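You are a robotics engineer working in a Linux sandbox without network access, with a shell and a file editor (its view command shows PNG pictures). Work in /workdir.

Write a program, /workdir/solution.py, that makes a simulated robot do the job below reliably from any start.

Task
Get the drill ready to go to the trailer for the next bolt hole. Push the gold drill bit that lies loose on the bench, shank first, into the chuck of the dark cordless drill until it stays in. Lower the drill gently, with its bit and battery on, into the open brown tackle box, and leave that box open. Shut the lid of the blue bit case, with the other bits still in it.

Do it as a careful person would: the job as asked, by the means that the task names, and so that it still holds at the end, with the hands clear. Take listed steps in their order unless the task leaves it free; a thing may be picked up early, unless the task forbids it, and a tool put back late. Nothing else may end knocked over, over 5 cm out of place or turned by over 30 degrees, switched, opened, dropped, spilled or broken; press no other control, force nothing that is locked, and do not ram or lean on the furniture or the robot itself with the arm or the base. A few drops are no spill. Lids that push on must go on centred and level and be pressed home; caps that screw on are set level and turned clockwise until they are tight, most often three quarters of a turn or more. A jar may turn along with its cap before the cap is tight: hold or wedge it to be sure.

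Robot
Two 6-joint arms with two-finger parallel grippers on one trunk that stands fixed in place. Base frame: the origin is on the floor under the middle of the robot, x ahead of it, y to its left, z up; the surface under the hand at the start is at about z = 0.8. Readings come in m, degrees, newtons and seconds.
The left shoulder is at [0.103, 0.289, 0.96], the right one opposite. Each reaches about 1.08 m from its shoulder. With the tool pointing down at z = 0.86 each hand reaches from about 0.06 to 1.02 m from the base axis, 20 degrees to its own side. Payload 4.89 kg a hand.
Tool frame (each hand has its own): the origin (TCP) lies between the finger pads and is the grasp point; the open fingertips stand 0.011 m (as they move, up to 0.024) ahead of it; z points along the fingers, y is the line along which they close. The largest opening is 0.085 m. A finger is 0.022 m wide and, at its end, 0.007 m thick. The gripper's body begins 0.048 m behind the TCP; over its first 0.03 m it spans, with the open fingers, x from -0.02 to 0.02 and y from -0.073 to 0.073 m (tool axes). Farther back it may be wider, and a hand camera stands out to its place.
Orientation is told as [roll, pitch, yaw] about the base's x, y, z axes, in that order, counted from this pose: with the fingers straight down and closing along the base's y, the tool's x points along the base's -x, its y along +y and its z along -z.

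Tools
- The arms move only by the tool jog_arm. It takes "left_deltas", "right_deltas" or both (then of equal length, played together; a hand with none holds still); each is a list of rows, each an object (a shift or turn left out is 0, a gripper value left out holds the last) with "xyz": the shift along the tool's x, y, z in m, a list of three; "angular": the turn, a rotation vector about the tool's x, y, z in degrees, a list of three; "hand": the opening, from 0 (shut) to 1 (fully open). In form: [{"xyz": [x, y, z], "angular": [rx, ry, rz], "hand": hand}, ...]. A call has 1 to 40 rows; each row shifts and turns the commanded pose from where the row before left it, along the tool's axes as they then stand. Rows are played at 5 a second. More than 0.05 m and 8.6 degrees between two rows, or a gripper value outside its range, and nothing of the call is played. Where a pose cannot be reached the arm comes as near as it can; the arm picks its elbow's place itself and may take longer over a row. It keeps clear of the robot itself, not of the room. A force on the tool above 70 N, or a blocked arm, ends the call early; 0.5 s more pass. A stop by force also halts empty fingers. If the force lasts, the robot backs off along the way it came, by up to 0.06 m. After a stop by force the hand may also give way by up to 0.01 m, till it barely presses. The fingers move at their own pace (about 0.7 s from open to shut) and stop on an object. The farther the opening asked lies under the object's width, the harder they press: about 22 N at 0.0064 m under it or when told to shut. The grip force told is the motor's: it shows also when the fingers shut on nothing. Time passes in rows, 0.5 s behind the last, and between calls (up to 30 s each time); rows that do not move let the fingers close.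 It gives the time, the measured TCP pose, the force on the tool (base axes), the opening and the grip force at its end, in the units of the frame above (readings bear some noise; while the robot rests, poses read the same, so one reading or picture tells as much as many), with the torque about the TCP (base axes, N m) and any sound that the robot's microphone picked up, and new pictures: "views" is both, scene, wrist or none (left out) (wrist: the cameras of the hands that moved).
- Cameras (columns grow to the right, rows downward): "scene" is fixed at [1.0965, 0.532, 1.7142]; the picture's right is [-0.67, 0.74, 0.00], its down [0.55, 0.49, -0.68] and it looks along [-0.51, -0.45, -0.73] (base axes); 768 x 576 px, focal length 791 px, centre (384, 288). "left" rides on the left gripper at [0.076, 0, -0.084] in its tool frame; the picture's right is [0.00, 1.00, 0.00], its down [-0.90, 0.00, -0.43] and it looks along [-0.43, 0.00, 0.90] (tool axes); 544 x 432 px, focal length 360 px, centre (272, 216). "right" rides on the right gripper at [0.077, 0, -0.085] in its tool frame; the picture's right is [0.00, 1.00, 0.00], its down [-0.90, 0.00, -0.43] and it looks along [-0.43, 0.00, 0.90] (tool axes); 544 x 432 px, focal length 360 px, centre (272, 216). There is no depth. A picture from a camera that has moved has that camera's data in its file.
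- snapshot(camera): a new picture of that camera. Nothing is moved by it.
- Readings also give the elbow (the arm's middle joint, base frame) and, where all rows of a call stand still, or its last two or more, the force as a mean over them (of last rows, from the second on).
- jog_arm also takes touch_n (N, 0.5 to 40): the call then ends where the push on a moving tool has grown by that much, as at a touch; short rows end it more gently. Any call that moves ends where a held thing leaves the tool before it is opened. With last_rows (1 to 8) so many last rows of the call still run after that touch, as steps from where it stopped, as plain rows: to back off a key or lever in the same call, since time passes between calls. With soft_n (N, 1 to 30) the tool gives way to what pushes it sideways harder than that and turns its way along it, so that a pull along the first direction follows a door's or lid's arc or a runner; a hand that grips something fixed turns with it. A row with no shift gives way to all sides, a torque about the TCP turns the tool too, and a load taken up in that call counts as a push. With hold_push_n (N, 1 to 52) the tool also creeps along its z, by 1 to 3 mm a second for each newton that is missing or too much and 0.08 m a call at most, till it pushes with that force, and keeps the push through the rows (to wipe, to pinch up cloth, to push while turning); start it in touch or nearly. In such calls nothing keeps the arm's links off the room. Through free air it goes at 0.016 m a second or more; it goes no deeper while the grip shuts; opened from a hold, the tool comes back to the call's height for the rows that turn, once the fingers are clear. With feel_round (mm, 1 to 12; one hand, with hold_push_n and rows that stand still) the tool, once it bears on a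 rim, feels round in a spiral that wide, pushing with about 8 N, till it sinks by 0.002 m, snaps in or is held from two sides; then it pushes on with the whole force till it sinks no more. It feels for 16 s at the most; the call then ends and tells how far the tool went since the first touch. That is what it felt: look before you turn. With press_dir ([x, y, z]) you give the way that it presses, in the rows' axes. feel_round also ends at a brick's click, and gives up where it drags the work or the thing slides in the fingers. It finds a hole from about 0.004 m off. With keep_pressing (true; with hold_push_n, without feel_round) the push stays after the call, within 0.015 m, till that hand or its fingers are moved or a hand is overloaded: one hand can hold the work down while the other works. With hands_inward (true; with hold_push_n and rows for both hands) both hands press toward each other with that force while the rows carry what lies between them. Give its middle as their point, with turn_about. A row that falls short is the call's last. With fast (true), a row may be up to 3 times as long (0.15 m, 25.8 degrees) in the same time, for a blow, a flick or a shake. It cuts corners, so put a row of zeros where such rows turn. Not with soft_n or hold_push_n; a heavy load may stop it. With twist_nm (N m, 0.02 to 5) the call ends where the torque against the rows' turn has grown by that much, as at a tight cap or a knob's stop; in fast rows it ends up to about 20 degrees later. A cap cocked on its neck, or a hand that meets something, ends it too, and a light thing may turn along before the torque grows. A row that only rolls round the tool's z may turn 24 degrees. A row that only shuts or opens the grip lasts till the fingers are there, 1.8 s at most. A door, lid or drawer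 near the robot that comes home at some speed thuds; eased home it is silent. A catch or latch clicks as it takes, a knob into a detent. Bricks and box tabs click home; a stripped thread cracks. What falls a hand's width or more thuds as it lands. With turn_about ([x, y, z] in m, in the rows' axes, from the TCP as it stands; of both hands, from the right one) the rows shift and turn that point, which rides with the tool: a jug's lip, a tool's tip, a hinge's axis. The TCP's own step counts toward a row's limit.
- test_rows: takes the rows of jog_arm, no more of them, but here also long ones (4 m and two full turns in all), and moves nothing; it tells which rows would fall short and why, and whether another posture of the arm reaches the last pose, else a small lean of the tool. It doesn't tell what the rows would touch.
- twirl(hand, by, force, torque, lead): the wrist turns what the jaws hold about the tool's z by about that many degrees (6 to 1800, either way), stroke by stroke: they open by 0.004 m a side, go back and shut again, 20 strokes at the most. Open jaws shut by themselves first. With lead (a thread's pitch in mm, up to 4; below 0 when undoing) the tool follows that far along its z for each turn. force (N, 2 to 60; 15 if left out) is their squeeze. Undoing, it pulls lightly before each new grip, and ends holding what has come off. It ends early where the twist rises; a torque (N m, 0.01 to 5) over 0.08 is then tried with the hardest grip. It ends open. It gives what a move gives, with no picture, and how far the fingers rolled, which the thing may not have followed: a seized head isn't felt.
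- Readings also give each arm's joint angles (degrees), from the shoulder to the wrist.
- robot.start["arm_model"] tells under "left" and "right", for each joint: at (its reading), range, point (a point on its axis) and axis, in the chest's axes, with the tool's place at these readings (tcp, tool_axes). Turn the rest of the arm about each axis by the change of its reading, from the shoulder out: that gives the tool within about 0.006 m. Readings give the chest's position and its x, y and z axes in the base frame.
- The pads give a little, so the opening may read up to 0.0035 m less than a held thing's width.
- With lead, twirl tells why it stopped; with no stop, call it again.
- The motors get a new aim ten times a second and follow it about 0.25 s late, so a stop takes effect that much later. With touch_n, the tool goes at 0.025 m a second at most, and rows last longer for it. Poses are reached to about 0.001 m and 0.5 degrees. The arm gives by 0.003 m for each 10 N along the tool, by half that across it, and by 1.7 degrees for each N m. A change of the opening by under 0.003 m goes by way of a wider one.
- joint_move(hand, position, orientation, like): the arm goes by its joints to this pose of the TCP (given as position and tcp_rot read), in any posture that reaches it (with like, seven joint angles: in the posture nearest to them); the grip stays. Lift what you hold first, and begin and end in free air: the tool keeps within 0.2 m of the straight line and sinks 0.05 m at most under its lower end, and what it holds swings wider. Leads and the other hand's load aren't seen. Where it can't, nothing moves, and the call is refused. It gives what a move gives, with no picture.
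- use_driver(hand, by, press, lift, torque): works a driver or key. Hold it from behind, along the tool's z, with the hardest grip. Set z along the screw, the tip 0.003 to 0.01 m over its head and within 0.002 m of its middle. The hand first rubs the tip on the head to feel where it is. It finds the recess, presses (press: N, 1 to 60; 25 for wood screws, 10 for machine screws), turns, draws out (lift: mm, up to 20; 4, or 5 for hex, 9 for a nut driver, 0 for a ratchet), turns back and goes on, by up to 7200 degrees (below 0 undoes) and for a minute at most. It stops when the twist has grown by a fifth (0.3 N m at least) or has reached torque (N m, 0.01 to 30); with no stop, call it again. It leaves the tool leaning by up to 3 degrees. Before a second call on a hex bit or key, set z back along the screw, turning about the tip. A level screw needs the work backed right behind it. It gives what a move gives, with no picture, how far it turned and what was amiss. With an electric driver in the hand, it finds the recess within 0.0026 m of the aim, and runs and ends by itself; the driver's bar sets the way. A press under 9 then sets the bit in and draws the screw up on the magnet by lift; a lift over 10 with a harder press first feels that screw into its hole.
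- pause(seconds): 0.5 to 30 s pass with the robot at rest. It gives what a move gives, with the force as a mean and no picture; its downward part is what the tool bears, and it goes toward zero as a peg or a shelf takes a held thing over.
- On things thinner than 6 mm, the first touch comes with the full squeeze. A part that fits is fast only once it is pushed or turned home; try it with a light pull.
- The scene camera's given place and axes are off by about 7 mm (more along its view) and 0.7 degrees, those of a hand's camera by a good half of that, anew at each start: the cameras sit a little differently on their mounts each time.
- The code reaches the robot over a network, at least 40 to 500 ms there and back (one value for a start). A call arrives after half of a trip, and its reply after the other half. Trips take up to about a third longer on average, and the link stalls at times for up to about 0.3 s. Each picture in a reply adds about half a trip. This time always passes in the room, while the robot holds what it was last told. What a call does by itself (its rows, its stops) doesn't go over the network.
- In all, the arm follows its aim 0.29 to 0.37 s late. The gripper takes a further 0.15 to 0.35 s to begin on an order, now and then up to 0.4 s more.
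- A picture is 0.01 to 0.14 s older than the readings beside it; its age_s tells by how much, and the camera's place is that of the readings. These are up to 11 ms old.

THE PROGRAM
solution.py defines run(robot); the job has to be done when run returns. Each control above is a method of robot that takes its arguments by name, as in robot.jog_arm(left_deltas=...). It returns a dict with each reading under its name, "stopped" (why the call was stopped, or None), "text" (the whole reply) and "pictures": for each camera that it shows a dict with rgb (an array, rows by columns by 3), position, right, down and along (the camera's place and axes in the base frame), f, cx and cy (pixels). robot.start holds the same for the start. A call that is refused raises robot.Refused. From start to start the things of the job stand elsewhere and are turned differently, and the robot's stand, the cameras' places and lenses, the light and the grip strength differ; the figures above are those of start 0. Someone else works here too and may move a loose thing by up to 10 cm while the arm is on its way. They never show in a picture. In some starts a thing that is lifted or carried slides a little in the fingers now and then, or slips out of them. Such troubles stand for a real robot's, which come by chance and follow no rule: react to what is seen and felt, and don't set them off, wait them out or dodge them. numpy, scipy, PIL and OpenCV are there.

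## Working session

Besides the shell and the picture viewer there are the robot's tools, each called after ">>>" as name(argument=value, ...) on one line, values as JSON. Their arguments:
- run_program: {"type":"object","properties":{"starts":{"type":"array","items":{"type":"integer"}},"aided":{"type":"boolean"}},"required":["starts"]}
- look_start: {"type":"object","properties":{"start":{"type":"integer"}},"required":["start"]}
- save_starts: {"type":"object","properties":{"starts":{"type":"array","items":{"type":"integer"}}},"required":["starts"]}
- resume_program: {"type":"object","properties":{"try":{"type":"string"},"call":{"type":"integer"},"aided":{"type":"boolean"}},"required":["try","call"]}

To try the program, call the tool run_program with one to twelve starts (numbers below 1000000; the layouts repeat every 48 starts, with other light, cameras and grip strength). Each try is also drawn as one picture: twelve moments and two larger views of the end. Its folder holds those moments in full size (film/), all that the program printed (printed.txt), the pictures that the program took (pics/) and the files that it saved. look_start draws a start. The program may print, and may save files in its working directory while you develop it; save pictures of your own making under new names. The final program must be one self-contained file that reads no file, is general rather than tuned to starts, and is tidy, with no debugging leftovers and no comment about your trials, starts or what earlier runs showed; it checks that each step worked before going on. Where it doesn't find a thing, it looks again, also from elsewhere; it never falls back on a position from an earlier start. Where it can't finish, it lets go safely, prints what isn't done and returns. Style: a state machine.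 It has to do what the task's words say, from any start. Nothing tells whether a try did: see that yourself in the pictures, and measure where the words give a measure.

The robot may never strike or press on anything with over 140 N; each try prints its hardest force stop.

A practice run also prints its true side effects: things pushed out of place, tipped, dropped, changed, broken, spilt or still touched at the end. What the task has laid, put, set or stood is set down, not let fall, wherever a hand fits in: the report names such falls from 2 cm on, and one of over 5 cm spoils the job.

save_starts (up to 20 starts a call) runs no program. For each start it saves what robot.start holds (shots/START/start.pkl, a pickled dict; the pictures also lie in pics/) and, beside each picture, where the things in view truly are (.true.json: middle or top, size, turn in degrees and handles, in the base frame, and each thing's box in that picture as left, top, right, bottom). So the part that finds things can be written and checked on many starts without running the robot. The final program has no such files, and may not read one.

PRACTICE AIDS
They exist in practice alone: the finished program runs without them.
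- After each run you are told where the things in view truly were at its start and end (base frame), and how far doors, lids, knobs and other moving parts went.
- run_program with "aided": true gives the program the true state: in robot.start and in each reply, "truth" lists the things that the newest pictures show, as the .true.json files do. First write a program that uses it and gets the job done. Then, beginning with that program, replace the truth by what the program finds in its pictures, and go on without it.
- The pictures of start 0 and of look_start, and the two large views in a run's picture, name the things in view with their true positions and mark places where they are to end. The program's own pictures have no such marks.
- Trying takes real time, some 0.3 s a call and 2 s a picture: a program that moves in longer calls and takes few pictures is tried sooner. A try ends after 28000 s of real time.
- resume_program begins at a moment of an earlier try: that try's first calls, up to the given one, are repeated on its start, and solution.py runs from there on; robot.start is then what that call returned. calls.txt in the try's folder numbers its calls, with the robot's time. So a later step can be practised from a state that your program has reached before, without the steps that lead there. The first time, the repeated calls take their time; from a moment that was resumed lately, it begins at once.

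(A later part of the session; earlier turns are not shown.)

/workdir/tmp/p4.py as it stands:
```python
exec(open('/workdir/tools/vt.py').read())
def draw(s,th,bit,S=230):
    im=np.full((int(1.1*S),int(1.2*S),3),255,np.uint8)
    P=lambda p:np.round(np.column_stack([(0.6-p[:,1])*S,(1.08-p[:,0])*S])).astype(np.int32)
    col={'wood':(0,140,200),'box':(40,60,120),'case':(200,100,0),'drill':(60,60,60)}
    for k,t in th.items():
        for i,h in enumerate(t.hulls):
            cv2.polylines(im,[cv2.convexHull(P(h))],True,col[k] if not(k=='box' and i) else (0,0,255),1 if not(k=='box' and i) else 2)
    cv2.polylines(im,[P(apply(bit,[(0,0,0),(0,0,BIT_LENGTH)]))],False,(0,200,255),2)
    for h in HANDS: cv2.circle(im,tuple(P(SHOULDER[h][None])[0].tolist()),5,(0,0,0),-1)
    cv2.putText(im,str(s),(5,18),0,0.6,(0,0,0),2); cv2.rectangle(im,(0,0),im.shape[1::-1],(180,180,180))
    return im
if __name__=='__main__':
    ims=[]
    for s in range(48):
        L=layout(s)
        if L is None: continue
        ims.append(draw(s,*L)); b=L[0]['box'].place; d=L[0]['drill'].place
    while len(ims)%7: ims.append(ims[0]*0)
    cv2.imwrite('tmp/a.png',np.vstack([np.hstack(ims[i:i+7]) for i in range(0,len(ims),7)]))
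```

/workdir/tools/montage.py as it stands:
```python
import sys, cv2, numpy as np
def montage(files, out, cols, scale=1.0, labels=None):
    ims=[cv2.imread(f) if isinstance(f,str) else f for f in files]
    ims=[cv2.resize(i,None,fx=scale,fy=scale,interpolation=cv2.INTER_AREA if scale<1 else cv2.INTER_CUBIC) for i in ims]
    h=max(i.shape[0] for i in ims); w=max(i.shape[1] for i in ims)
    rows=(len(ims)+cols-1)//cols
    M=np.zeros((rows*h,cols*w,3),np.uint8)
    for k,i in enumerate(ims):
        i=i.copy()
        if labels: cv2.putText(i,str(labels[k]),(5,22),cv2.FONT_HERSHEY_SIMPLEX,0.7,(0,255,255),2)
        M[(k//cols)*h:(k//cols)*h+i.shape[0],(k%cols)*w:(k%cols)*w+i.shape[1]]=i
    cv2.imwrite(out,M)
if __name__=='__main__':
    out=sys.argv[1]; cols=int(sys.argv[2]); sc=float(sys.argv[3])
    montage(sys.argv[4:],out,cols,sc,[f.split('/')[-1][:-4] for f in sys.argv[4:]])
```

```bash
cd /workdir && cat src/i_lookout.py
```

```text
# ======================================================================================
# Looking and getting about: keeps the scene up to date and moves the arms through it.
# ======================================================================================

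UNEXPLORED = [block((0.3, -0.7, 0.6), (1.5, 0.7, 1.0)), block((0.45, -0.55, 0.6), (1.5, 0.12, 1.31))]
SAFE_HEIGHT = 1.36
# Places to look from, as (x, y, z, yaw, pitch) of the left hand; each further round takes the next ones.
LOOKOUTS = [[(0.58, 0.40, 1.36, -80, 0), (0.48, 0.06, 1.36, 10, 0)],
            [(0.34, 0.14, 1.36, -20, -8), (0.68, 0.20, 1.37, -40, 15)],
            [(0.42, 0.28, 1.42, -60, -15), (0.76, 0.20, 1.37, -10, 28)]]
LEAST_SUPPORT, FAIR_SUPPORT, GOOD_SUPPORT = 0.4, 0.6, 0.7
LEAST_BIT_SCORE, LEAST_BIT_SIGN = 0.3, 0.085


@dataclass(frozen=True)
class Load:
    """What a hand holds, and that thing's pose in the tool frame."""

    hand: str
    kind: str
    pose: np.ndarray


def shift_between(one, other):
    """How far the farthest corner of a thing lies from its counterpart."""
    return np.linalg.norm(np.vstack(one.hulls) - np.vstack(other.hulls), axis=1).max()


class Lookout(Driver):
    """Knows the scene (None until it is explored) and the load, if a hand holds one."""

    def __init__(self, robot):
        super().__init__(robot)
        self.cameras = {hand: Camera() for hand in HANDS}
        self.scene, self.load = None, None

    def holds(self, kind):
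        return self.load is not None and self.load.kind == kind

    def free_hands(self):
        return [hand for hand in HANDS if self.load is None or self.load.hand != hand]

    def load_frame(self):
        return self.tool(self.load.hand) @ self.load.pose

    def space(self, hand):
        """The room for one arm as things stand, with what either hand holds."""
        partner, options = other_hand(hand), {}
        if self.scene is None:
            return Space(hand, UNEXPLORED + grown(arm_blocks(partner, self.tool(partner)), ARMS_APART),
                         self.opening(hand))
        if self.load is not None:
            drill = self.holds("drill")
            if self.load.hand == hand:
                options["load"] = carried(self.scene.drill_spheres() if drill else BIT_SPHERES, self.load.pose)
            else:
                options["extra"] = moved(BLOCKS[self.load.kind], self.load_frame()) + moved(
                    [BIT_BLOCK] * self.scene.fitted, self.load_frame() @ SEATED)
            options["skip"] = ["drill"] * drill
        return self.scene.space(hand, self.opening(hand), self.tool(partner), **options)

    def route(self, space, goal):
        """A path for a hand, or None. The bit is carried over the bare bench where that can be done."""
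        start = self.tool(space.hand)
        if self.holds("bit") and self.load.hand == space.hand:
            def margin(tools):
                return self.scene.over_bench(apply(tools @ self.load.pose, BIT_LENGTH / 2 * EZ))

            wanted = min(0.06, *margin(np.array([start, goal]))) - 0.008
            path = space.path(start, goal, (0.03, 0.01), lambda tools: margin(tools) > wanted)
            if path is not None:
                return path
        return space.path(start, goal)

    def travel(self, hand, goal):
        """Moves a hand to a pose through free air, feeling its way where it is tight; tells whether there is a way."""
        if np.all(np.less(gap(self.tool(hand), goal), (0.002, 1))):
            return True
        space = self.space(hand)
        path = self.route(space, goal)
        if path is None:
            return False
        pace = 1.0 if hand in self.free_hands() else 0.6
        tight = binary_dilation(space.room_at(path) < 0.02, iterations=3)
        for stretch in np.split(np.arange(len(path)), 1 + np.nonzero(np.diff(tight))[0]):
            if tight[stretch[0]]:
                self.lead(hand, path[stretch], 0.12, step=0.01, angle=3, touch_n=6)
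            else:
                self.lead(hand, path[stretch], step=0.04 * pace, angle=7.5 * pace)
        return True

    def go(self, hand, goal):
        if not self.travel(hand, goal):
            raise Setback(f"no way for the {hand} hand")

    def park(self, *hands):
        for hand in [hand for hand in hands if not self.travel(hand, PARKED[hand])]:
            self.go(hand, PARKED[hand])

    def look(self, hand):
        partner = other_hand(hand)
        self.reading = self.robot.pause(seconds=0.5)
        picture = self.robot.snapshot(camera=hand)["pictures"][hand]
        view = View(self.cameras[hand], picture, self.opening(hand),
                    arm_hulls(partner, self.tool(partner), self.opening(partner)))
        self.drift[hand] = view.tool @ inverse(self.tool_as_read(hand))
        return view

    def look_round(self, hands, places):
        """Views from where the hands park and from further places high over the bench."""
        views = []
        self.park(*hands)
        for hand in hands:
            views.append(self.look(hand))
            for place in places:
                if self.travel(hand, hand_over(hand, *place)):
                    views.append(self.look(hand))
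            self.park(hand)
        return views

    def look_at(self, hand, target, cost_of):
        """A close and unhindered view of a point, as a list of one or none; `cost_of` rates lines of sight."""
        options = itertools.product((0.26, 0.36, 0.5), range(0, 360, 15), (5, 20, 35, 50, 65))
        distance, bearing, tilt = np.array(list(options)).T
        sights = turn(EZ, bearing) @ turn(EY, -tilt) @ aimed((0, 0, 0), -EZ, EY)
        cameras = pose(target) @ sights @ pose(-np.outer(distance, EZ))
        tools, eyes = cameras @ inverse(CAMERA_MOUNT), cameras[:, :3, 3]
        partner = other_hand(hand)
        arm = arm_hulls(partner, self.tool(partner), self.opening(partner))
        walls = [corners(solid) for solid in self.scene.box.blocks + self.scene.case.blocks[1:]]
        costs = 10 * distance + cost_of(cameras[:, :3, 2]) + shortage(self.space(hand).room_at(tools) - 0.025)
        for aside in 0.02 * np.vstack([np.eye(3), -np.eye(3)]):
            costs += 3 * blocked(target + aside, eyes, arm + walls) + blocked(target + aside, 2 * target - eyes, arm)
        for k in np.argsort(costs)[:6]:
            if np.isfinite(costs[k]) and self.travel(hand, tools[k]):
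                return [self.look(hand)]
        return []

    def look_down_on(self, hands, thing):
        """Close views from straight above a thing's place."""
        views, target = [], np.array([*thing.place[:2], BOX_RIM - 0.02])
        for hand in hands:
            views += self.look_at(hand, target, lambda rays: 20 * (1 + rays[:, 2]))
            self.park(hand)
        return views

    def sees_bit_in_chuck(self, views):
        """Whether the bit stands in the chuck; where the views do not show it, the hands take closer ones."""
        drill, others, close = self.scene.drill.frame, self.hulls_but("drill"), []

        def cost_of(rays):
            return 8 * np.abs(rays @ drill[:3, 2]) + sum(6 * (rays @ view.frame[:3, 2]) ** 8 for view in close)

        def seen():
            return any(bit_sign(drill, view, others) > LEAST_BIT_SIGN for view in views + close)

        for hand in HANDS * 2:
            if not seen():
                close += self.look_at(hand, apply(drill, 0.06 * EZ), cost_of)
                self.park(hand)
        return seen()

    def hulls_but(self, kind):
        """The hulls of what may hide a thing."""
        scene = self.scene
        things = [thing for thing in (scene.wood, scene.case) if thing.kind != kind]
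        hulls = [hull for thing in things for hull in thing.hulls]
        hulls += [] if kind == "box" else [corners(solid) for solid in scene.box.blocks]
        frame = self.load_frame() if self.holds("drill") else scene.drill.frame
        return hulls + ([] if kind == "drill" else [apply(frame, hull) for hull in DRILL_HULLS])

    def loose_kinds(self):
        """The things that stand free and may be moved by someone else."""
        return [kind for kind in ["box", "case", "drill"] + ["bit"] * (not self.scene.fitted) if not self.holds(kind)]

    def boxed(self, kind):
        """Whether a thing is taken to lie in the box, whose walls hide much of it."""
        thing = getattr(self.scene, kind)
        return kind in ("drill", "bit") and thing is not None and not self.holds(kind) and bool(
            self.scene.in_box(thing.frame, HANDLE_MIDDLE if kind == "drill" else BIT_LENGTH / 2 * EZ))

    def note(self, thing):
        self.scene = replace(self.scene, **{thing.kind: thing})

    def explore(self, places):
        """Calibrates the cameras and finds the large things from scratch; gives the views taken for it."""
        self.cameras = {hand: Camera() for hand in HANDS}
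        calibration, views = Calibration(self.cameras.values()), self.look_round(HANDS, places)
        for camera in self.cameras.values():
            own = [view for view in views if view.camera is camera]
            camera.cast = colour_cast(own)
            calibration.add_fingers(own)
        calibration.solve()
        things = [find("wood", views)]
        for kind in ("box", "case", "drill"):
            things.append(find(kind, views, things[0], [hull for thing in things for hull in thing.hulls]))
        self.scene = Scene(**{thing.kind: thing for thing in things})
        on_bench = self.hulls_but("wood") + self.scene.box.hulls
        for view in views:
            calibration.add_bench(view, bare_bench(view, self.scene.wood, on_bench))
        calibration.solve()
        for thing in things:
            self.note(refined(thing, views, self.hulls_but(thing.kind)))
        if min(self.scene.wood.support, self.scene.box.support) < LEAST_SUPPORT:
            self.scene = None
            raise Setback("the bench and the box are not plainly seen")
        return views

    def locate_bit(self, views):
        """Notes where the loose bit lies in the views, and tells whether it was seen."""
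        others, drill = self.hulls_but("bit"), self.scene.drill
        standing = [apply(drill.frame @ SEATED, BIT_HULL)] * (drill.rest == ON_BACK)
        bit, score = find_bit(views, self.scene.wood, others + standing)
        bit = replace(bit, rest=int(self.scene.in_box(bit.frame, BIT_LENGTH / 2 * EZ)))
        bit = shank_first(refined(bit, views, others, reaches=(5, 3, 3)), views, others)
        self.scene = replace(self.scene, bit=bit if score > LEAST_BIT_SCORE else None)
        return self.scene.bit is not None

    def locate(self, kind, views, enough):
        """Notes where a thing is in the views, and tells whether enough of its outline was seen."""
        if kind == "bit":
            return self.locate_bit(views)
        known, others = getattr(self.scene, kind), self.hulls_but(kind)
        thing = refined(known, views, others)
        if thing.support < (LEAST_SUPPORT if self.boxed(kind) else GOOD_SUPPORT):
            thing = find(kind, views, self.scene.wood, others, [thing])
        if thing.support < (LEAST_SUPPORT if self.boxed(kind) else enough):
            return False
        near = refined(known, views, others, reaches=(4, 3), firmness=5)
        if known.support > GOOD_SUPPORT and near.support > 0.8 * thing.support and shift_between(known, near) < 0.008:
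            thing = replace(near, support=known.support)
        self.note(thing)
        return True

    def locate_all(self, hands, views):
        """Adds views from more and more places until all loose things are seen; gives the kinds that are not."""
        missing = self.loose_kinds()
        for places in LOOKOUTS:
            if places is not LOOKOUTS[0]:
                views += self.look_round(hands, places)
            if places is LOOKOUTS[1] or any(self.boxed(kind) for kind in missing):
                views += self.look_down_on(hands, self.scene.box)
            if places is LOOKOUTS[1] and "drill" in missing and not self.boxed("drill"):
                views += self.look_down_on(hands, self.scene.drill)
            enough = LEAST_SUPPORT if places is LOOKOUTS[-1] else FAIR_SUPPORT
            missing = [kind for kind in missing if not self.locate(kind, views, enough)]
            if not missing:
                break
        return missing

    def in_place(self, kind, views):
        """Whether the views agree with where a thing is taken to be, or cannot tell."""
        thing = getattr(self.scene, kind)
        if thing is None:
            return True
        others = self.hulls_but(kind)
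        if sum(len(outline(view, thing.hulls, others)[0]) for view in views) < 20:
            return True
        seen = refined(thing, views, others, reaches=(6, 4, 3), firmness=1)
        return seen.support > LEAST_SUPPORT and shift_between(thing, seen) < 0.012

    def check_scene(self, idle, views=()):
        """Has the idle hand make sure that nothing has been moved; gives the views taken for it."""
        views = [*views, self.look(idle)]
        doubtful = [kind for kind in self.loose_kinds() if not self.boxed(kind) and not self.in_place(kind, views)]
        if doubtful:
            before = self.scene
            self.locate_all([idle], views + self.look_round([idle], LOOKOUTS[0]))
            for kind in doubtful:
                now = getattr(self.scene, kind)
                if now is None or shift_between(getattr(before, kind), now) > 0.012:
                    raise Setback(f"the {kind} is no longer where it was")
        return views
```

```bash
cd /workdir && cat src/j_job.py
```

```text
# ======================================================================================
# The job as a state machine: each state is a method that returns the next one.
# ======================================================================================

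MOST_SETBACKS, MOST_STEPS = 14, 120
SHUT_ANGLE = 4.0
DRILL_WEIGHT = 13.0
GIVE = 0.0002  # about how far the arm yields to a newton
PROBES = [apply(turn(EZ, angle), radius * EX) for radius, step in ((0, 360), (0.003, 60), (0.0056, 30))
          for angle in range(0, 360, step)]
LEANING_TIP = np.array([0, -0.004, BIT_LENGTH - CHUCK_DEPTH + 0.001])  # of a bit that is loose in the chuck
BACKWARDS = pose(np.outer(np.arange(6) * -0.01, EZ))
DEEPER = pose(0.005 * EZ)  # a bit that stands free is taken farther from the fingertips than one that lies


class Job(Lookout):
    """`fast`, `stowed` and `shut` tell which of the three steps are done; `way_out` holds, for a hand
    in a tight place, the track by which it leaves."""

    def __init__(self, robot):
        super().__init__(robot)
        self.setbacks, self.way_out = 0, {hand: [] for hand in HANDS}
        self.take = self.leave = self.bit_plan = None
        self.fumbled = self.snapped = self.fast = self.stowed = self.shut = False

    def run(self):
        state = self.get_ready
        for _ in range(MOST_STEPS):
            try:
                state = state()
            except Exception as trouble:
                print(f"Setback: {trouble}")
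                self.setbacks += 1
                state = self.recover
            if state is None or self.setbacks > MOST_SETBACKS + 4:
                break
        self.finish()

    # ---- Getting the picture and deciding ----

    def get_ready(self):
        """Lifts both hands above all that may stand on the bench and opens them."""
        for hand in HANDS:
            self.lead(hand, [pose((SAFE_HEIGHT - self.tool(hand)[2, 3]) * EZ) @ self.tool(hand)], 1.0)
            self.grip(hand, FULL_OPENING)
        return self.survey

    def survey(self):
        """Finds all things anew, and with them how much of the job is done."""
        hands, self.stowed = self.free_hands(), False
        if self.scene is None:
            views = self.explore(LOOKOUTS[0] + LOOKOUTS[1 + self.setbacks % 2] * (self.setbacks > 0))
        else:
            views = self.look_round(hands, LOOKOUTS[0])
        missing = set(self.locate_all(hands, views)) - {"bit"}
        if self.load is not None:
            return self.decide
        if missing:
            self.scene, self.setbacks = None, self.setbacks + 2
            raise Setback("not found: " + ", ".join(missing))
        self.scene = replace(self.scene, fitted=self.scene.bit is None and self.sees_bit_in_chuck(views))
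        if self.fast and not self.scene.fitted:
            self.fast = False
            raise Setback("the bit is not seen in the chuck")
        self.stowed = self.fast and self.boxed("drill")
        return self.decide

    def decide(self):
        """Chooses the next step. What is still in a hand after a setback is first set down."""
        giving_up = self.setbacks >= MOST_SETBACKS
        if self.holds("bit"):
            return self.lay_bit_down
        if self.holds("drill"):
            self.leave = self.scene.best_leaving(self.take, self.fumbled or giving_up)
            return self.carry_drill
        self.park(*HANDS)
        if giving_up or (self.stowed and self.shut):
            return None
        if self.stowed:
            return self.shut_case
        if self.scene.fitted and not self.fast and self.scene.drill.rest == ON_BACK:
            return self.retake_bit
        self.setbacks += 4 * (self.scene.bit is None and not self.scene.fitted)
        move = self.scene.best_move()
        if move is not None:
            self.take, self.leave = move
            return self.take_drill
        self.bit_plan = self.scene.best_bit_grasp()[1] if self.scene.drill.rest == ON_BACK else None
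        if self.bit_plan is None:
            raise Setback("no way to go on was found")
        return self.pick_bit

    def recover(self):
        """Sees whether the load is still held and backs out of where the trouble was. Later plans avoid
        that place, until trouble with both hands parked shows that no other plan is left."""
        if self.load is not None:
            self.force(self.load.hand)
            if self.opening(self.load.hand) < (0.02 if self.holds("drill") else 0.004):
                self.load = None
        if self.scene is not None:
            away = [(hand, self.tool(hand)) for hand in HANDS if gap(self.tool(hand), PARKED[hand])[0] > 0.05]
            self.scene = replace(self.scene, mishaps=(*self.scene.mishaps, *away) if away else ())
        for hand in HANDS:
            try:
                self.back_out(hand, touch_n=14)
            finally:
                self.way_out[hand] = []
        return self.get_ready if self.scene is None else self.survey

    def enter(self, hand, track):
        """Goes down a track that leads away from a tight place, and keeps it as the way out."""
        self.way_out[hand] = track
        self.glide(hand, track[::-1])

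    def back_out(self, hand, touch_n=8):
        """Leaves a tight place by the way that was kept for it."""
        if len(self.way_out[hand]):
            self.glide(hand, self.rest_of(hand, self.way_out[hand]), touch_n + DRILL_WEIGHT * self.holds("drill"))
        self.way_out[hand] = []

    # ---- The bit ----

    def pick_bit(self):
        """Pinches the lying bit, after two close looks on the way down to it."""
        hand, track = self.bit_plan
        planned = self.scene.bit
        self.grip(hand, BIT_OPENING)
        self.go(hand, track[-1])
        view = self.look(hand)
        self.check_scene(other_hand(hand), [view])
        for lowest in (1, 0):
            bit = refined(self.scene.bit, [view], self.hulls_but("bit"), reaches=(14, 8, 4, 3))
            self.note(shank_first(bit, [view], self.hulls_but("bit")))
            if bit.support < LEAST_SUPPORT or shift_between(self.scene.bit, planned) > 0.015:
                raise Setback("the bit does not lie as it was taken to")
            way = self.scene.bit.frame @ inverse(planned.frame) @ track
            self.way_out[hand] = way
            self.glide(hand, way[:0:-1] if lowest else way[1::-1])
            self.settle(hand, way[lowest])
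            view = self.look(hand) if lowest else None
        self.pinch_bit(hand, inverse(self.tool(hand)) @ self.scene.bit.frame)
        self.back_out(hand)
        return self.present_bit

    def pinch_bit(self, hand, held):
        """Shuts the fingers on the bit, which they centre between them."""
        self.grip(hand, 0)
        if not 0.005 < self.opening(hand) < 0.013:
            self.grip(hand, BIT_OPENING)
            raise Setback("the fingers missed the bit")
        self.load = Load(hand, "bit", pose(-held[1, 3] * EY) @ held)

    def lay_bit_down(self):
        """Puts the bit back on the bench, from where it can be taken with a known hold."""
        hand = self.load.hand
        self.park(other_hand(hand))
        track = self.scene.best_bit_place(hand, self.load.pose)
        if track is None:
            raise Setback("there is no place for the bit")
        self.go(hand, track[-1])
        self.enter(hand, track[1:])
        self.follow(hand, [pose(-0.002 * EZ) @ track[0]], step=0.002, touch_n=3)
        self.grip(hand, 0.013, BIT_OPENING)
        self.load = None
        self.back_out(hand)
        return self.survey

    def present_bit(self):
        """Brings the bit's shank in front of the chuck."""
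        hand, axis = self.load.hand, self.scene.drill.frame[:3, 2]
        self.park(other_hand(hand))
        cost, tool = self.scene.best_insertion(hand, self.load.pose, self.tool(hand))
        if not np.isfinite(cost):
            raise Setback("the chuck is out of reach")
        self.go(hand, pose(STAND_OFF * axis) @ tool)
        self.check_scene(other_hand(hand), [self.look(hand)])
        return self.insert_bit

    def find_chuck(self, idle):
        """The chuck's pose, from slanting views of its hole that lie far apart."""
        drill, views = self.scene.drill.frame, []

        def cost_of(rays):
            level = [unit(np.cross(ray, drill[:3, 2])) for ray in (rays, *[view.frame[:3, 2] for view in views])]
            off_slant = np.maximum(np.abs(rays @ drill[:3, 2] + 0.76) - 0.12, 0)
            return 25 * off_slant + sum(5 * np.abs(level[0] @ earlier) for earlier in level[1:])

        for count in range(4):
            views += self.look_at(idle, drill[:3, 3], cost_of)
            chuck = centred_on_hole(drill, views)
            if count and chuck is not None:
                return chuck
        raise Setback("the chuck's hole is not seen")

    def insert_bit(self):
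        """Lowers the shank into the chuck; where it lands on the rim, it lifts it and tries a little beside."""
        hand = self.load.hand
        chuck = self.find_chuck(other_hand(hand))
        self.park(other_hand(hand))
        axis, clear, rim = chuck[:3, 2], 0.018, 0.0
        mouth = aimed(chuck[:3, 3], axis, self.load_frame()[:3, 0]) @ inverse(self.load.pose)
        self.enter(hand, raised(mouth, [clear, STAND_OFF], axis))
        for aside in PROBES:
            aim = pose(chuck[:3, :3] @ aside) @ mouth
            self.settle(hand, pose(clear * axis) @ aim)
            self.way_out[hand] = raised(aim, np.arange(-0.03, STAND_OFF, 0.01), axis)
            if not self.follow(hand, [pose(-(CHUCK_DEPTH + 0.008) * axis) @ aim], step=0.002, touch_n=3):
                raise Setback("the bit went past the chuck")
            self.push_in(hand, axis, 4.5, steps=25)
            height = (self.tool(hand) - aim)[:3, 3] @ axis
            if rim - height > CHUCK_DEPTH / 2:
                return self.press_bit
            rim = max(rim, height)
            clear = rim + 0.006
            self.follow(hand, [pose((clear - height) * axis) @ self.tool(hand)], step=0.003)
        raise Setback("the bit missed the chuck's mouth")

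    def push_in(self, hand, axis, newtons, steps):
        """Inches against an axis, giving way to side forces, up to a force or a snap; tells whether it snapped."""
        side = np.zeros(3)
        for _ in range(steps):
            force = self.inch(hand, -0.0012 * axis + GIVE * side)
            side = force - (force @ axis) * axis
            if "snap" in self.reading["text"] or force @ axis > newtons:
                break
        return "snap" in self.reading["text"]

    def retake_bit(self):
        """Takes hold of a bit that stands in the chuck but has not been tried there."""
        held = inverse(bit_grasps(BIT_RESTS[0])[0][0] @ DEEPER) @ BIT_RESTS[0]
        loose = replace(self.scene, fitted=False)
        options = {hand: loose.best_insertion(hand, held, self.tool(hand)) for hand in HANDS}
        hand = min(HANDS, key=lambda hand: options[hand][0])
        track = pose(-CHUCK_DEPTH * loose.drill.frame[:3, 2]) @ options[hand][1] @ BACKWARDS
        self.grip(hand, BIT_OPENING)
        self.go(hand, track[-1])
        self.enter(hand, track)
        self.pinch_bit(hand, held)
        self.scene, self.snapped = loose, False
        return self.try_bit

    def press_bit(self):
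        """Pushes the bit home, unless it slides through the fingers first."""
        hand, axis = self.load.hand, self.scene.drill.frame[:3, 2]
        self.way_out[hand] = raised(self.tool(hand), np.arange(0, 0.07, 0.01), axis)
        self.snapped = self.push_in(hand, axis, 20, steps=8)
        return self.try_bit if self.snapped else self.press_tip

    def press_tip(self):
        """Lets go of the bit, presses on its tip with the side of the shut fingers and takes hold again."""
        hand, held, drill = self.load.hand, self.load.pose, self.scene.drill.frame
        holding, axis = self.tool(hand), drill[:3, 2]
        on_tip = pose(apply(drill, LEANING_TIP + PAD_HALF_WIDTH * EZ), holding[:3, :3]) @ pose(-0.006 * EZ)
        self.grip(hand, BIT_OPENING)
        self.load, track = None, line(holding, pose(0.02 * axis) @ on_tip)
        self.way_out[hand] = track
        self.glide(hand, track)
        self.grip(hand, 0)
        if not self.follow(hand, [pose(-0.006 * axis) @ on_tip], step=0.002, touch_n=3):
            raise Setback("the fingers missed the bit's tip")
        self.snapped = self.push_in(hand, axis, 20, steps=12)
        self.follow(hand, track[-1:], step=0.003)
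        self.grip(hand, BIT_OPENING)
        self.enter(hand, [holding @ DEEPER, *track])
        self.pinch_bit(hand, inverse(DEEPER) @ held)
        return self.try_bit

    def try_bit(self):
        """Tries the bit with a light pull, a firmer one if no snap was heard, and lets go of it."""
        hand, axis = self.load.hand, self.scene.drill.frame[:3, 2]
        self.way_out[hand] = raised(self.tool(hand), np.arange(0, 0.07, 0.01), axis)
        deepest = self.tool(hand)[:3, 3]
        while self.inch(hand, 0.001 * axis) @ axis > (-1.8 if self.snapped else -3.5):
            if (self.tool(hand)[:3, 3] - deepest) @ axis > 0.006:
                raise Setback("the bit does not stay in the chuck")
        self.inch(hand, -0.001 * axis)
        self.grip(hand, BIT_OPENING)
        self.load, self.fast, self.scene = None, True, replace(self.scene, bit=None, fitted=True)
        self.way_out[hand] = self.tool(hand) @ BACKWARDS
        self.back_out(hand)
        return self.survey

    # ---- The drill ----

    def take_drill(self):
        """Grips the drill's handle, clear of the trigger, and lifts it."""
        hand, grip = self.take.hand, self.take.grip
        self.grip(hand, grip.opening)
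        self.go(hand, self.take.empty[-1])
        views = self.check_scene(other_hand(hand), [self.look(hand)])
        self.note(refined(self.scene.drill, views, self.hulls_but("drill"), reaches=(6, 4, 3), firmness=5))
        self.take = take = least([self.scene.hold(hand, grip, self.scene.drill), (50, self.take)])[1]
        self.enter(hand, take.empty)
        self.settle(hand, take.empty[0])
        self.grip(hand, 0)
        if abs(self.opening(hand) - grip.width) > 0.006:
            self.grip(hand, grip.opening)
            raise Setback("the fingers missed the drill's handle")
        self.load, self.way_out[hand], self.fumbled = Load(hand, "drill", inverse(grip.tool)), take.loaded, False
        self.back_out(hand)
        if self.force(hand)[2] > -0.6 * DRILL_WEIGHT:
            raise Setback("the drill did not come up")
        return self.carry_drill

    def carry_drill(self):
        """Brings the drill over its new place and makes sure that this is still free."""
        hand = self.load.hand
        self.park(other_hand(hand))
        self.go(hand, self.leave.loaded[-1])
        self.check_scene(other_hand(hand))
        return self.set_drill_down

    def set_drill_down(self):
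        """Lowers the drill until its weight is off the hand, and only then lets go."""
        hand, leave, self.fumbled = self.load.hand, self.leave, True
        self.enter(hand, leave.loaded[2:])
        self.way_out[hand] = leave.loaded
        self.follow(hand, [*leave.loaded[1::-1], pose(-0.012 * EZ) @ leave.loaded[0]], step=0.002, touch_n=5)
        if not any(self.inch(hand, -0.0012 * EZ)[2] > -1.5 for _ in range(35)):
            raise Setback("nothing took the drill's weight")
        self.grip(hand, *np.linspace(leave.grip.width + 0.002, leave.grip.opening, 5))
        self.load, self.way_out[hand] = None, leave.empty
        self.note(leave.drill)
        self.back_out(hand)
        return self.survey

    # ---- The case ----

    def shut_case(self):
        """Pushes the lid over, then feels and looks that it lies flat on the case."""
        case = self.scene.case
        tracks, own = lid_tracks(case)
        costs = np.array([own + shortage(self.scene.space(hand, 0, skip=["case"], touched=case.blocks[:1])
                                         .room_at(tracks).min(axis=1)) for hand in HANDS])
        if not np.isfinite(costs.min()):
            raise Setback("the case's lid is out of reach")
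        h, k = np.unravel_index(costs.argmin(), costs.shape)
        hand, track = HANDS[h], tracks[k]
        self.grip(hand, 0)
        self.go(hand, track[0])
        self.check_scene(other_hand(hand), [self.look(hand)])
        self.enter(hand, track[2::-1])
        self.way_out[hand] = track[::-1]
        self.glide(hand, track[3:-1], touch_n=8)
        self.follow(hand, [pose(-0.006 * EZ) @ track[-1]], step=0.002, touch_n=5)
        height = self.tool(hand)[2, 3] - track[-1][2, 3]
        self.way_out[hand] = raised(self.tool(hand), [0, 0.04, 0.08])
        self.note(Thing("case", (*case.place[:3], 0.0)))
        self.back_out(hand)
        self.grip(hand, FULL_OPENING)
        following = self.survey()
        self.shut = abs(height) < 0.004 and abs(self.scene.case.place[3]) < SHUT_ANGLE
        if not self.shut:
            raise Setback("the case's lid is not shut")
        return following

    # ---- The end ----

    def finish(self):
        """Sets down, right where it is, what could not be put anywhere else, and tells how far the job got."""
        if self.load is not None:
            hand, start = self.load.hand, self.tool(self.load.hand)
            if self.follow(hand, [pose((BENCH_Z - start[2, 3]) * EZ) @ start], step=0.005, touch_n=8):
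                self.grip(hand, FULL_OPENING if self.holds("drill") else BIT_OPENING)
                self.follow(hand, [self.tool(hand) @ pose(-0.08 * EZ)], step=0.005, touch_n=8)
        done = {"put the bit into the chuck": self.fast, "lower the drill into the box": self.stowed,
                "shut the bit case": self.shut}
        undone = [step for step, is_done in done.items() if not is_done]
        print("Not done: " + "; ".join(undone) + "." if undone else "The job is done.")


def run(robot):
    Job(robot).run()
```

```bash
cd /workdir && cat tools/dev2.py && cat tools/replay.py && cat tmp/p11.py && ls -t tmp | head -30 && ls runs | tail -50
```

```text
# ---------------- development harness (not part of the final file) ----------------
import pickle, time, traceback, builtins
_TEXT=[]
def print(*a,**k): _TEXT.append(' '.join(str(x) for x in a))
np.set_printoptions(precision=2,suppress=True,linewidth=200)
def show(F): return '%s %s'%(np.round(F[:3,3]*1000,1),np.round(Rotation.from_matrix(F[:3,:3]).as_rotvec(degrees=True),1))
def drill_truth(T):
    c=T['drill chuck']; a=unit(c['axis']); m=np.array(c['pivot']); b=np.array(T['drill battery']['centre'])
    y=m-b; y=unit(y-a*(y@a)); return pose(m,np.column_stack([np.cross(y,a),y,a]))
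class Tap:
    def __init__(s,robot): s.r=robot; s.n=0; s.T={}; s.last=None; s.Refused=robot.Refused; s.start=robot.start; s.job=None
    def __getattr__(s,k):
        f=getattr(s.r,k)
        def g(**kw):
            r=f(**kw); s.n+=1; s.last=r
            if r.get('stopped'): print('   [%d] stop:'%s.n,r['stopped'][:110])
            for l in r['text'].split('\n'):
                if l.startswith('heard'): print('   [%d]'%s.n,l)
            for t in r.get('truth') or []:
                o=s.T.get(t['name']); key='centre' if 'centre' in t else 'top'
                if o and not s.job.stowed and t['name'] in('large drill bit','black cordless drill','blue bit case','tackle box','brown tackle box') and key in o and (s.job.load is None or t['name'] not in ('large drill bit','black cordless drill')):
                    d=np.subtract(t[key],o[key])
                    if np.abs(d).max()>0.0025: print('   [%d] TRUE MOVE'%s.n,t['name'],d*1000,o.get('yaw'),t.get('yaw'))
                s.T[t['name']]=t
            return r
        return g
LOG=[]
def _errors(job):
    T=job.robot.T; S=job.scene; out=[]
    if S is None: return ''
    B=T.get('tackle box')
    if B: out.append('box %s %.1f'%((np.array(S.box.place[:2])-B['top'][:2])*1000,(S.box.place[2]-B['yaw']+180)%360-180))
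    L=T.get('blue bit case lid')
    if L: out.append('case %s lid %.1f/%.1f'%((np.array(S.case.place[:2])-L['pivot'][:2])*1000,S.case.place[3],L['now']))
    if 'drill chuck' in T and 'drill battery' in T: out.append('drill%d %s'%(S.drill.rest,show(inverse(drill_truth(T))@(job.load_frame() if job.holds('drill') else S.drill.frame))))
    b=T.get('large drill bit')
    if b and (S.bit is not None or job.holds('bit')): out.append('bit %s'%((apply(job.load_frame() if job.holds('bit') else S.bit.frame,0.058*EZ)-b['centre'])*1000))
    out.append('sup '+' '.join('%.2f'%t.support for t in (S.wood,S.box,S.case,S.drill,S.bit) if t is not None))
    return ' | '.join(out)
def _wrap(name):
    f=getattr(Job,name)
    def g(s,*a,**k):
        print('[%d] t=%.0f %s'%(s.robot.n,s.reading['time_s'],name),flush=True); t=time.process_time()
        LOG.append(dict(kind='state',name=name,n=s.robot.n,state=pickle.dumps(_state(s))))
        try: r=f(s,*a,**k)
        except Setback: raise
        except Exception: print('Traceback',traceback.format_exc()[-900:]); raise
        if s.load is not None and s.robot.T: s.robot.snapshot(camera='scene')
        print('     ',_errors(s),'cpu %.0f'%(time.process_time()-t)); return r
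    setattr(Job,name,g)
def _plain(o):
    if isinstance(o,(Thing,Scene,Load,Hold,Grip)): return (type(o).__name__,{k:_plain(v) for k,v in o.__dict__.items()})
    return o
def _state(s):
    d={k:_plain(v) for k,v in s.__dict__.items() if k not in('robot','reading','cameras','calibration')}
    d['cams']={h:(c.mount,c.cast) for h,c in s.cameras.items()}; d['tools']={h:s.tool(h) for h in HANDS}; d['openings']={h:s.opening(h) for h in HANDS}; return d
for _n in STATES: _wrap(_n)
_look=Job.look
def _logged(s,hand):
    v=_look(s,hand); r=s.robot.last; p=r['pictures'][hand]
    LOG.append(dict(kind='view',n=s.robot.n,camera=hand,pic={k:x for k,x in p.items() if k!='rgb'},png=cv2.imencode('.png',v.rgb)[1],tools={h:s.tool(h) for h in HANDS},truth=r.get('truth'),opening={h:s.opening(h) for h in HANDS},state=pickle.dumps(_state(s))))
    return v
Job.look=_logged
_hole=hole_in
_J=[]
def hole_in(view,chuck):
    r=_hole(view,chuck); F=drill_truth(_J[0].robot.T) if 'drill chuck' in _J[0].robot.T and 'drill battery' in _J[0].robot.T else chuck
    print('      # hole',apply(inverse(F),r[0])*1000,'c %.2f cos %.2f'%(r[1],unit(r[0]-view.frame[:3,3])@chuck[:3,2])); return r
_sees=Job.sees_bit_in_chuck
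def _sees_logged(s,views):
    n=s.robot.n; r=_sees(s,views); print('      # sign',r,s.robot.n-n,np.array([bit_sign(s.scene.drill.frame,v,s.hulls_but('drill')) for v in views])); return r
Job.sees_bit_in_chuck=_sees_logged
_push=Job.push_in
def _push_logged(s,hand,axis,n,steps):
    k=s.robot.n; r=_push(s,hand,axis,n,steps); F=s.scene.drill.frame
    print('      # push',n,'steps',s.robot.n-k,'end',apply(inverse(F),(s.load_frame() if s.load else s.tool(hand))[:3,3])*1000,'f',s.reading[hand+'_mean force']@F[:3,:3],'grip',hand,s.reading[hand+'_grip_force']); return r
Job.push_in=_push_logged
_jog=Job.jog
def _jogged(s,hand,rows,**k):
    r=_jog(s,hand,rows,**k)
    if 'feel_round' in k: print('   FEEL',r)
    return r
Job.jog=_jogged
def run(robot):
    tap=Tap(robot); job=tap.job=Job(tap); _J[:]=[job]
    for t in robot.start.get('truth') or []: tap.T[t['name']]=t
    try: job.run()
    except Exception: print(traceback.format_exc()[-1500:])
    print('calls',tap.n,'setbacks',job.setbacks,'t %.0f'%job.reading['time_s'])
    pickle.dump(LOG,open('log.pkl','wb')); open('log.txt','w').write('\n'.join(_TEXT)+'\n')
    builtins.print(' / '.join(l.strip()[:90] for l in _TEXT if l.startswith(('Setback','The job','Not done','calls','Traceback')))[-450:])
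import glob,sys,pickle
sys.path.insert(0,'/workdir/tools')
exec('\n'.join(open(f).read() for f in sorted(glob.glob('/workdir/src/[a-z]_*.py'))))
from montage import montage
np.set_printoptions(precision=2,suppress=True,linewidth=200)
def show(F): return '%s %s'%(np.round(F[:3,3]*1000,1),np.round(Rotation.from_matrix(F[:3,:3]).as_rotvec(degrees=True),1))
def drill_truth(T):
    c=T['drill chuck']; a=unit(c['axis']); m=np.array(c['pivot']); b=np.array(T['drill battery']['centre'])
    y=m-b; y=unit(y-a*(y@a)); return pose(m,np.column_stack([np.cross(y,a),y,a]))
def rich(o):
    if isinstance(o,tuple) and len(o)==2 and isinstance(o[0],str) and isinstance(o[1],dict): return globals()[o[0]](**{k:rich(v) for k,v in o[1].items() if k in globals()[o[0]].__dataclass_fields__})
    return o
class Fake(Job):
    def __init__(s,e):
        d=pickle.loads(e['state']); s.__dict__.update({k:rich(v) for k,v in d.items()}); s.cameras={h:Camera() for h in HANDS}
        for h in HANDS: s.cameras[h].mount,s.cameras[h].cast=d['cams'][h]
    def tool(s,h): return s.tools[h]
    def opening(s,h): return s.openings[h]
class Run:
    def __init__(s,d): s.L=pickle.load(open('/workdir/runs/'+d+'/log.pkl','rb'))
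    def job(s,n): return Fake([e for e in s.L if e['n']<=n][-1])
    def state(s,n): return Fake([e for e in s.L if e['n']<=n and e['kind']=='state'][-1])
    def views(s,a,b,cams=None):
        V=[]
        for e in s.L:
            if e['kind']=='view' and a<=e['n']<=b:
                j=Fake(e); h=e['camera']; o=other_hand(h)
                v=View((cams or j.cameras)[h],dict(e['pic'],rgb=cv2.imdecode(e['png'],1)),j.opening(h),arm_hulls(o,j.tool(o),j.opening(o))); v.n=e['n']; v.hand=h; v.job=j; v.T={t['name']:t for t in e['truth'] or []}; V.append(v)
        return V
    def truth(s,n):
        T={}
        for e in s.L:
            if e['kind']=='view' and e['n']<=n: T.update({t['name']:t for t in e['truth'] or []})
        return T
def overlay(v,hulls,S=1,centre=None,size=300,more=(),gain=1.3):
    im=cv2.resize(v.rgb[:,:,::-1],None,fx=S,fy=S,interpolation=cv2.INTER_CUBIC); im=np.clip(im*gain,0,255).astype(np.uint8)
    for H,col in ((hulls,(0,255,0)),(more,(255,0,255))):
      for h in H:
        uv=v.project(h)
        if abs(uv).max()<5000: cv2.polylines(im,[cv2.convexHull(np.round(((uv+0.5)*S-0.5)*8).astype(np.int32))],True,col,1,cv2.LINE_AA,3)
    if centre is not None:
        c=v.project(centre)*S; im=cv2.getRectSubPix(im,(size,size),(float(c[0]),float(c[1])))
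    return im
def why(sp,tool):
    j=joints_for(sp.hand,tool[None])
    if not np.all((j>=sp.low)&(j<=sp.high)): return 'joints '+str(np.round(j[0]))
    t,L=forward(sp.hand,j); C=apply(t,sp.spheres[:,:3]); out=[]
    for k,b in enumerate(sp.blocks+sp.touched[1:]):
        for nm,P,R in (('link',L[:,3:],LINK_RADII[3:]+ARM_MARGIN),('hand',C,sp.spheres[:,3])):
            g=sphere_gaps(P[0][:,None],R[:,None],[b]).min(1); out.append((round(float(g.min()),4),nm,int(g.argmin()),k))
    return sorted(out)[:2]
exec(open('/workdir/tools/vt.py').read())
exec(open('/workdir/tmp/p4.py').read().split('\n',1)[1].split("if __name__")[0])
import time
ims=[]
for s in ([int(a) for a in sys.argv[1:]] or range(48)):
    L=layout(s)
    if L is None: continue
    th,bit=L; c=apply(bit,0.058*EZ); S=Scene(bit=Thing('bit',(c[0],c[1],135.)),**th); t=time.time(); out=[]; im=draw(s,th,bit)
    for k in range(7):
        m=S.best_move()
        if m:
            take,leave=m; inside=S.in_box(leave.drill.frame)
            p=S.space(take.hand,take.grip.width,skip=['drill'],load=S.drill_spheres(inverse(take.grip.tool))).path(take.loaded[-1],leave.loaded[-1])
            p0=S.space(take.hand,take.grip.opening).path(PARKED[take.hand],take.empty[-1])
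            S=replace(S,drill=leave.drill); p1=S.space(take.hand,take.grip.opening).path(leave.empty[-1],PARKED[take.hand])
            out.append('%s:%s%s'%(take.hand[0],'BOX' if inside else 'rest%d'%leave.drill.rest,[None if q is None else len(q) for q in (p0,p,p1)]))
            P=lambda p:np.round(np.column_stack([(0.6-p[:,1])*230,(1.08-p[:,0])*230])).astype(np.int32)
            for h in leave.drill.hulls: cv2.polylines(im,[cv2.convexHull(P(h))],True,(0,170,0) if leave.drill.rest==0 else (200,0,200),1)
            if inside: break
        elif not S.fitted and S.drill.rest==0:
            c,r=S.best_bit_grasp()
            if r is None: out.append('NO BIT'); break
            h,tr=r; held=inverse(tr[0])@S.bit.frame; c2,tool=S.best_insertion(h,held)
            p=S.space(h,0.009,load=carried(BIT_SPHERES,held)).path(tr[-1],pose(0.045*S.drill.frame[:3,2])@tool)
            out.append('%s:bit %.1f %s'%(h[0],c,None if p is None else len(p))); S=replace(S,bit=None,fitted=True)
        else: out.append('STUCK'); break
    tr,c=lid_tracks(S.case); lid=[(c+shortage(S.space(h,0,skip=['case'],touched=S.case.blocks[:1]).room_at(tr).min(1))).min() for h in HANDS]
    print(s,*out,'lid',np.round(lid,1),'%.0fs'%(time.time()-t),flush=True); ims.append(im)
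while len(ims)%7: ims.append(ims[0]*0)
if 0: cv2.imwrite('tmp/a.png',np.vstack([np.hstack(ims[i:i+7]) for i in range(0,len(ims),7)]))
q16.py
q15.py
q15.png
q13.png
q14.py
q13.py
q12.py
q11.py
e4.py
q10.py
e3.py
e2.py
q9.py
q8.py
q7.py
e1.py
signs.pkl
q4.py
src_v5
q6.py
q5.py
q3.png
q2.png
q2.py
q1.png
q1.py
d5.py
o2.txt
o1.txt
d4.py
032_start21
032_start22
032_start23
032_start24
033_start23
034_start23
035_start23
036_start23
037_start23
037_start26
037_start27
037_start29
037_start31
037_start32
037_start34
037_start35
037_start36
037_start37
037_start38
037_start39
038_start40
038_start41
038_start42
038_start43
038_start44
038_start45
039_start48092
039_start48142
039_start48191
039_start48192
039_start48241
039_start48290
039_start48339
039_start48388
039_start48437
039_start48486
039_start48553
039_start48604
040_start48092
040_start48339
040_start96092
040_start96121
040_start96170
040_start96224
040_start96273
040_start96331
040_start96343
040_start96392
040_start96472
040_start96521
```

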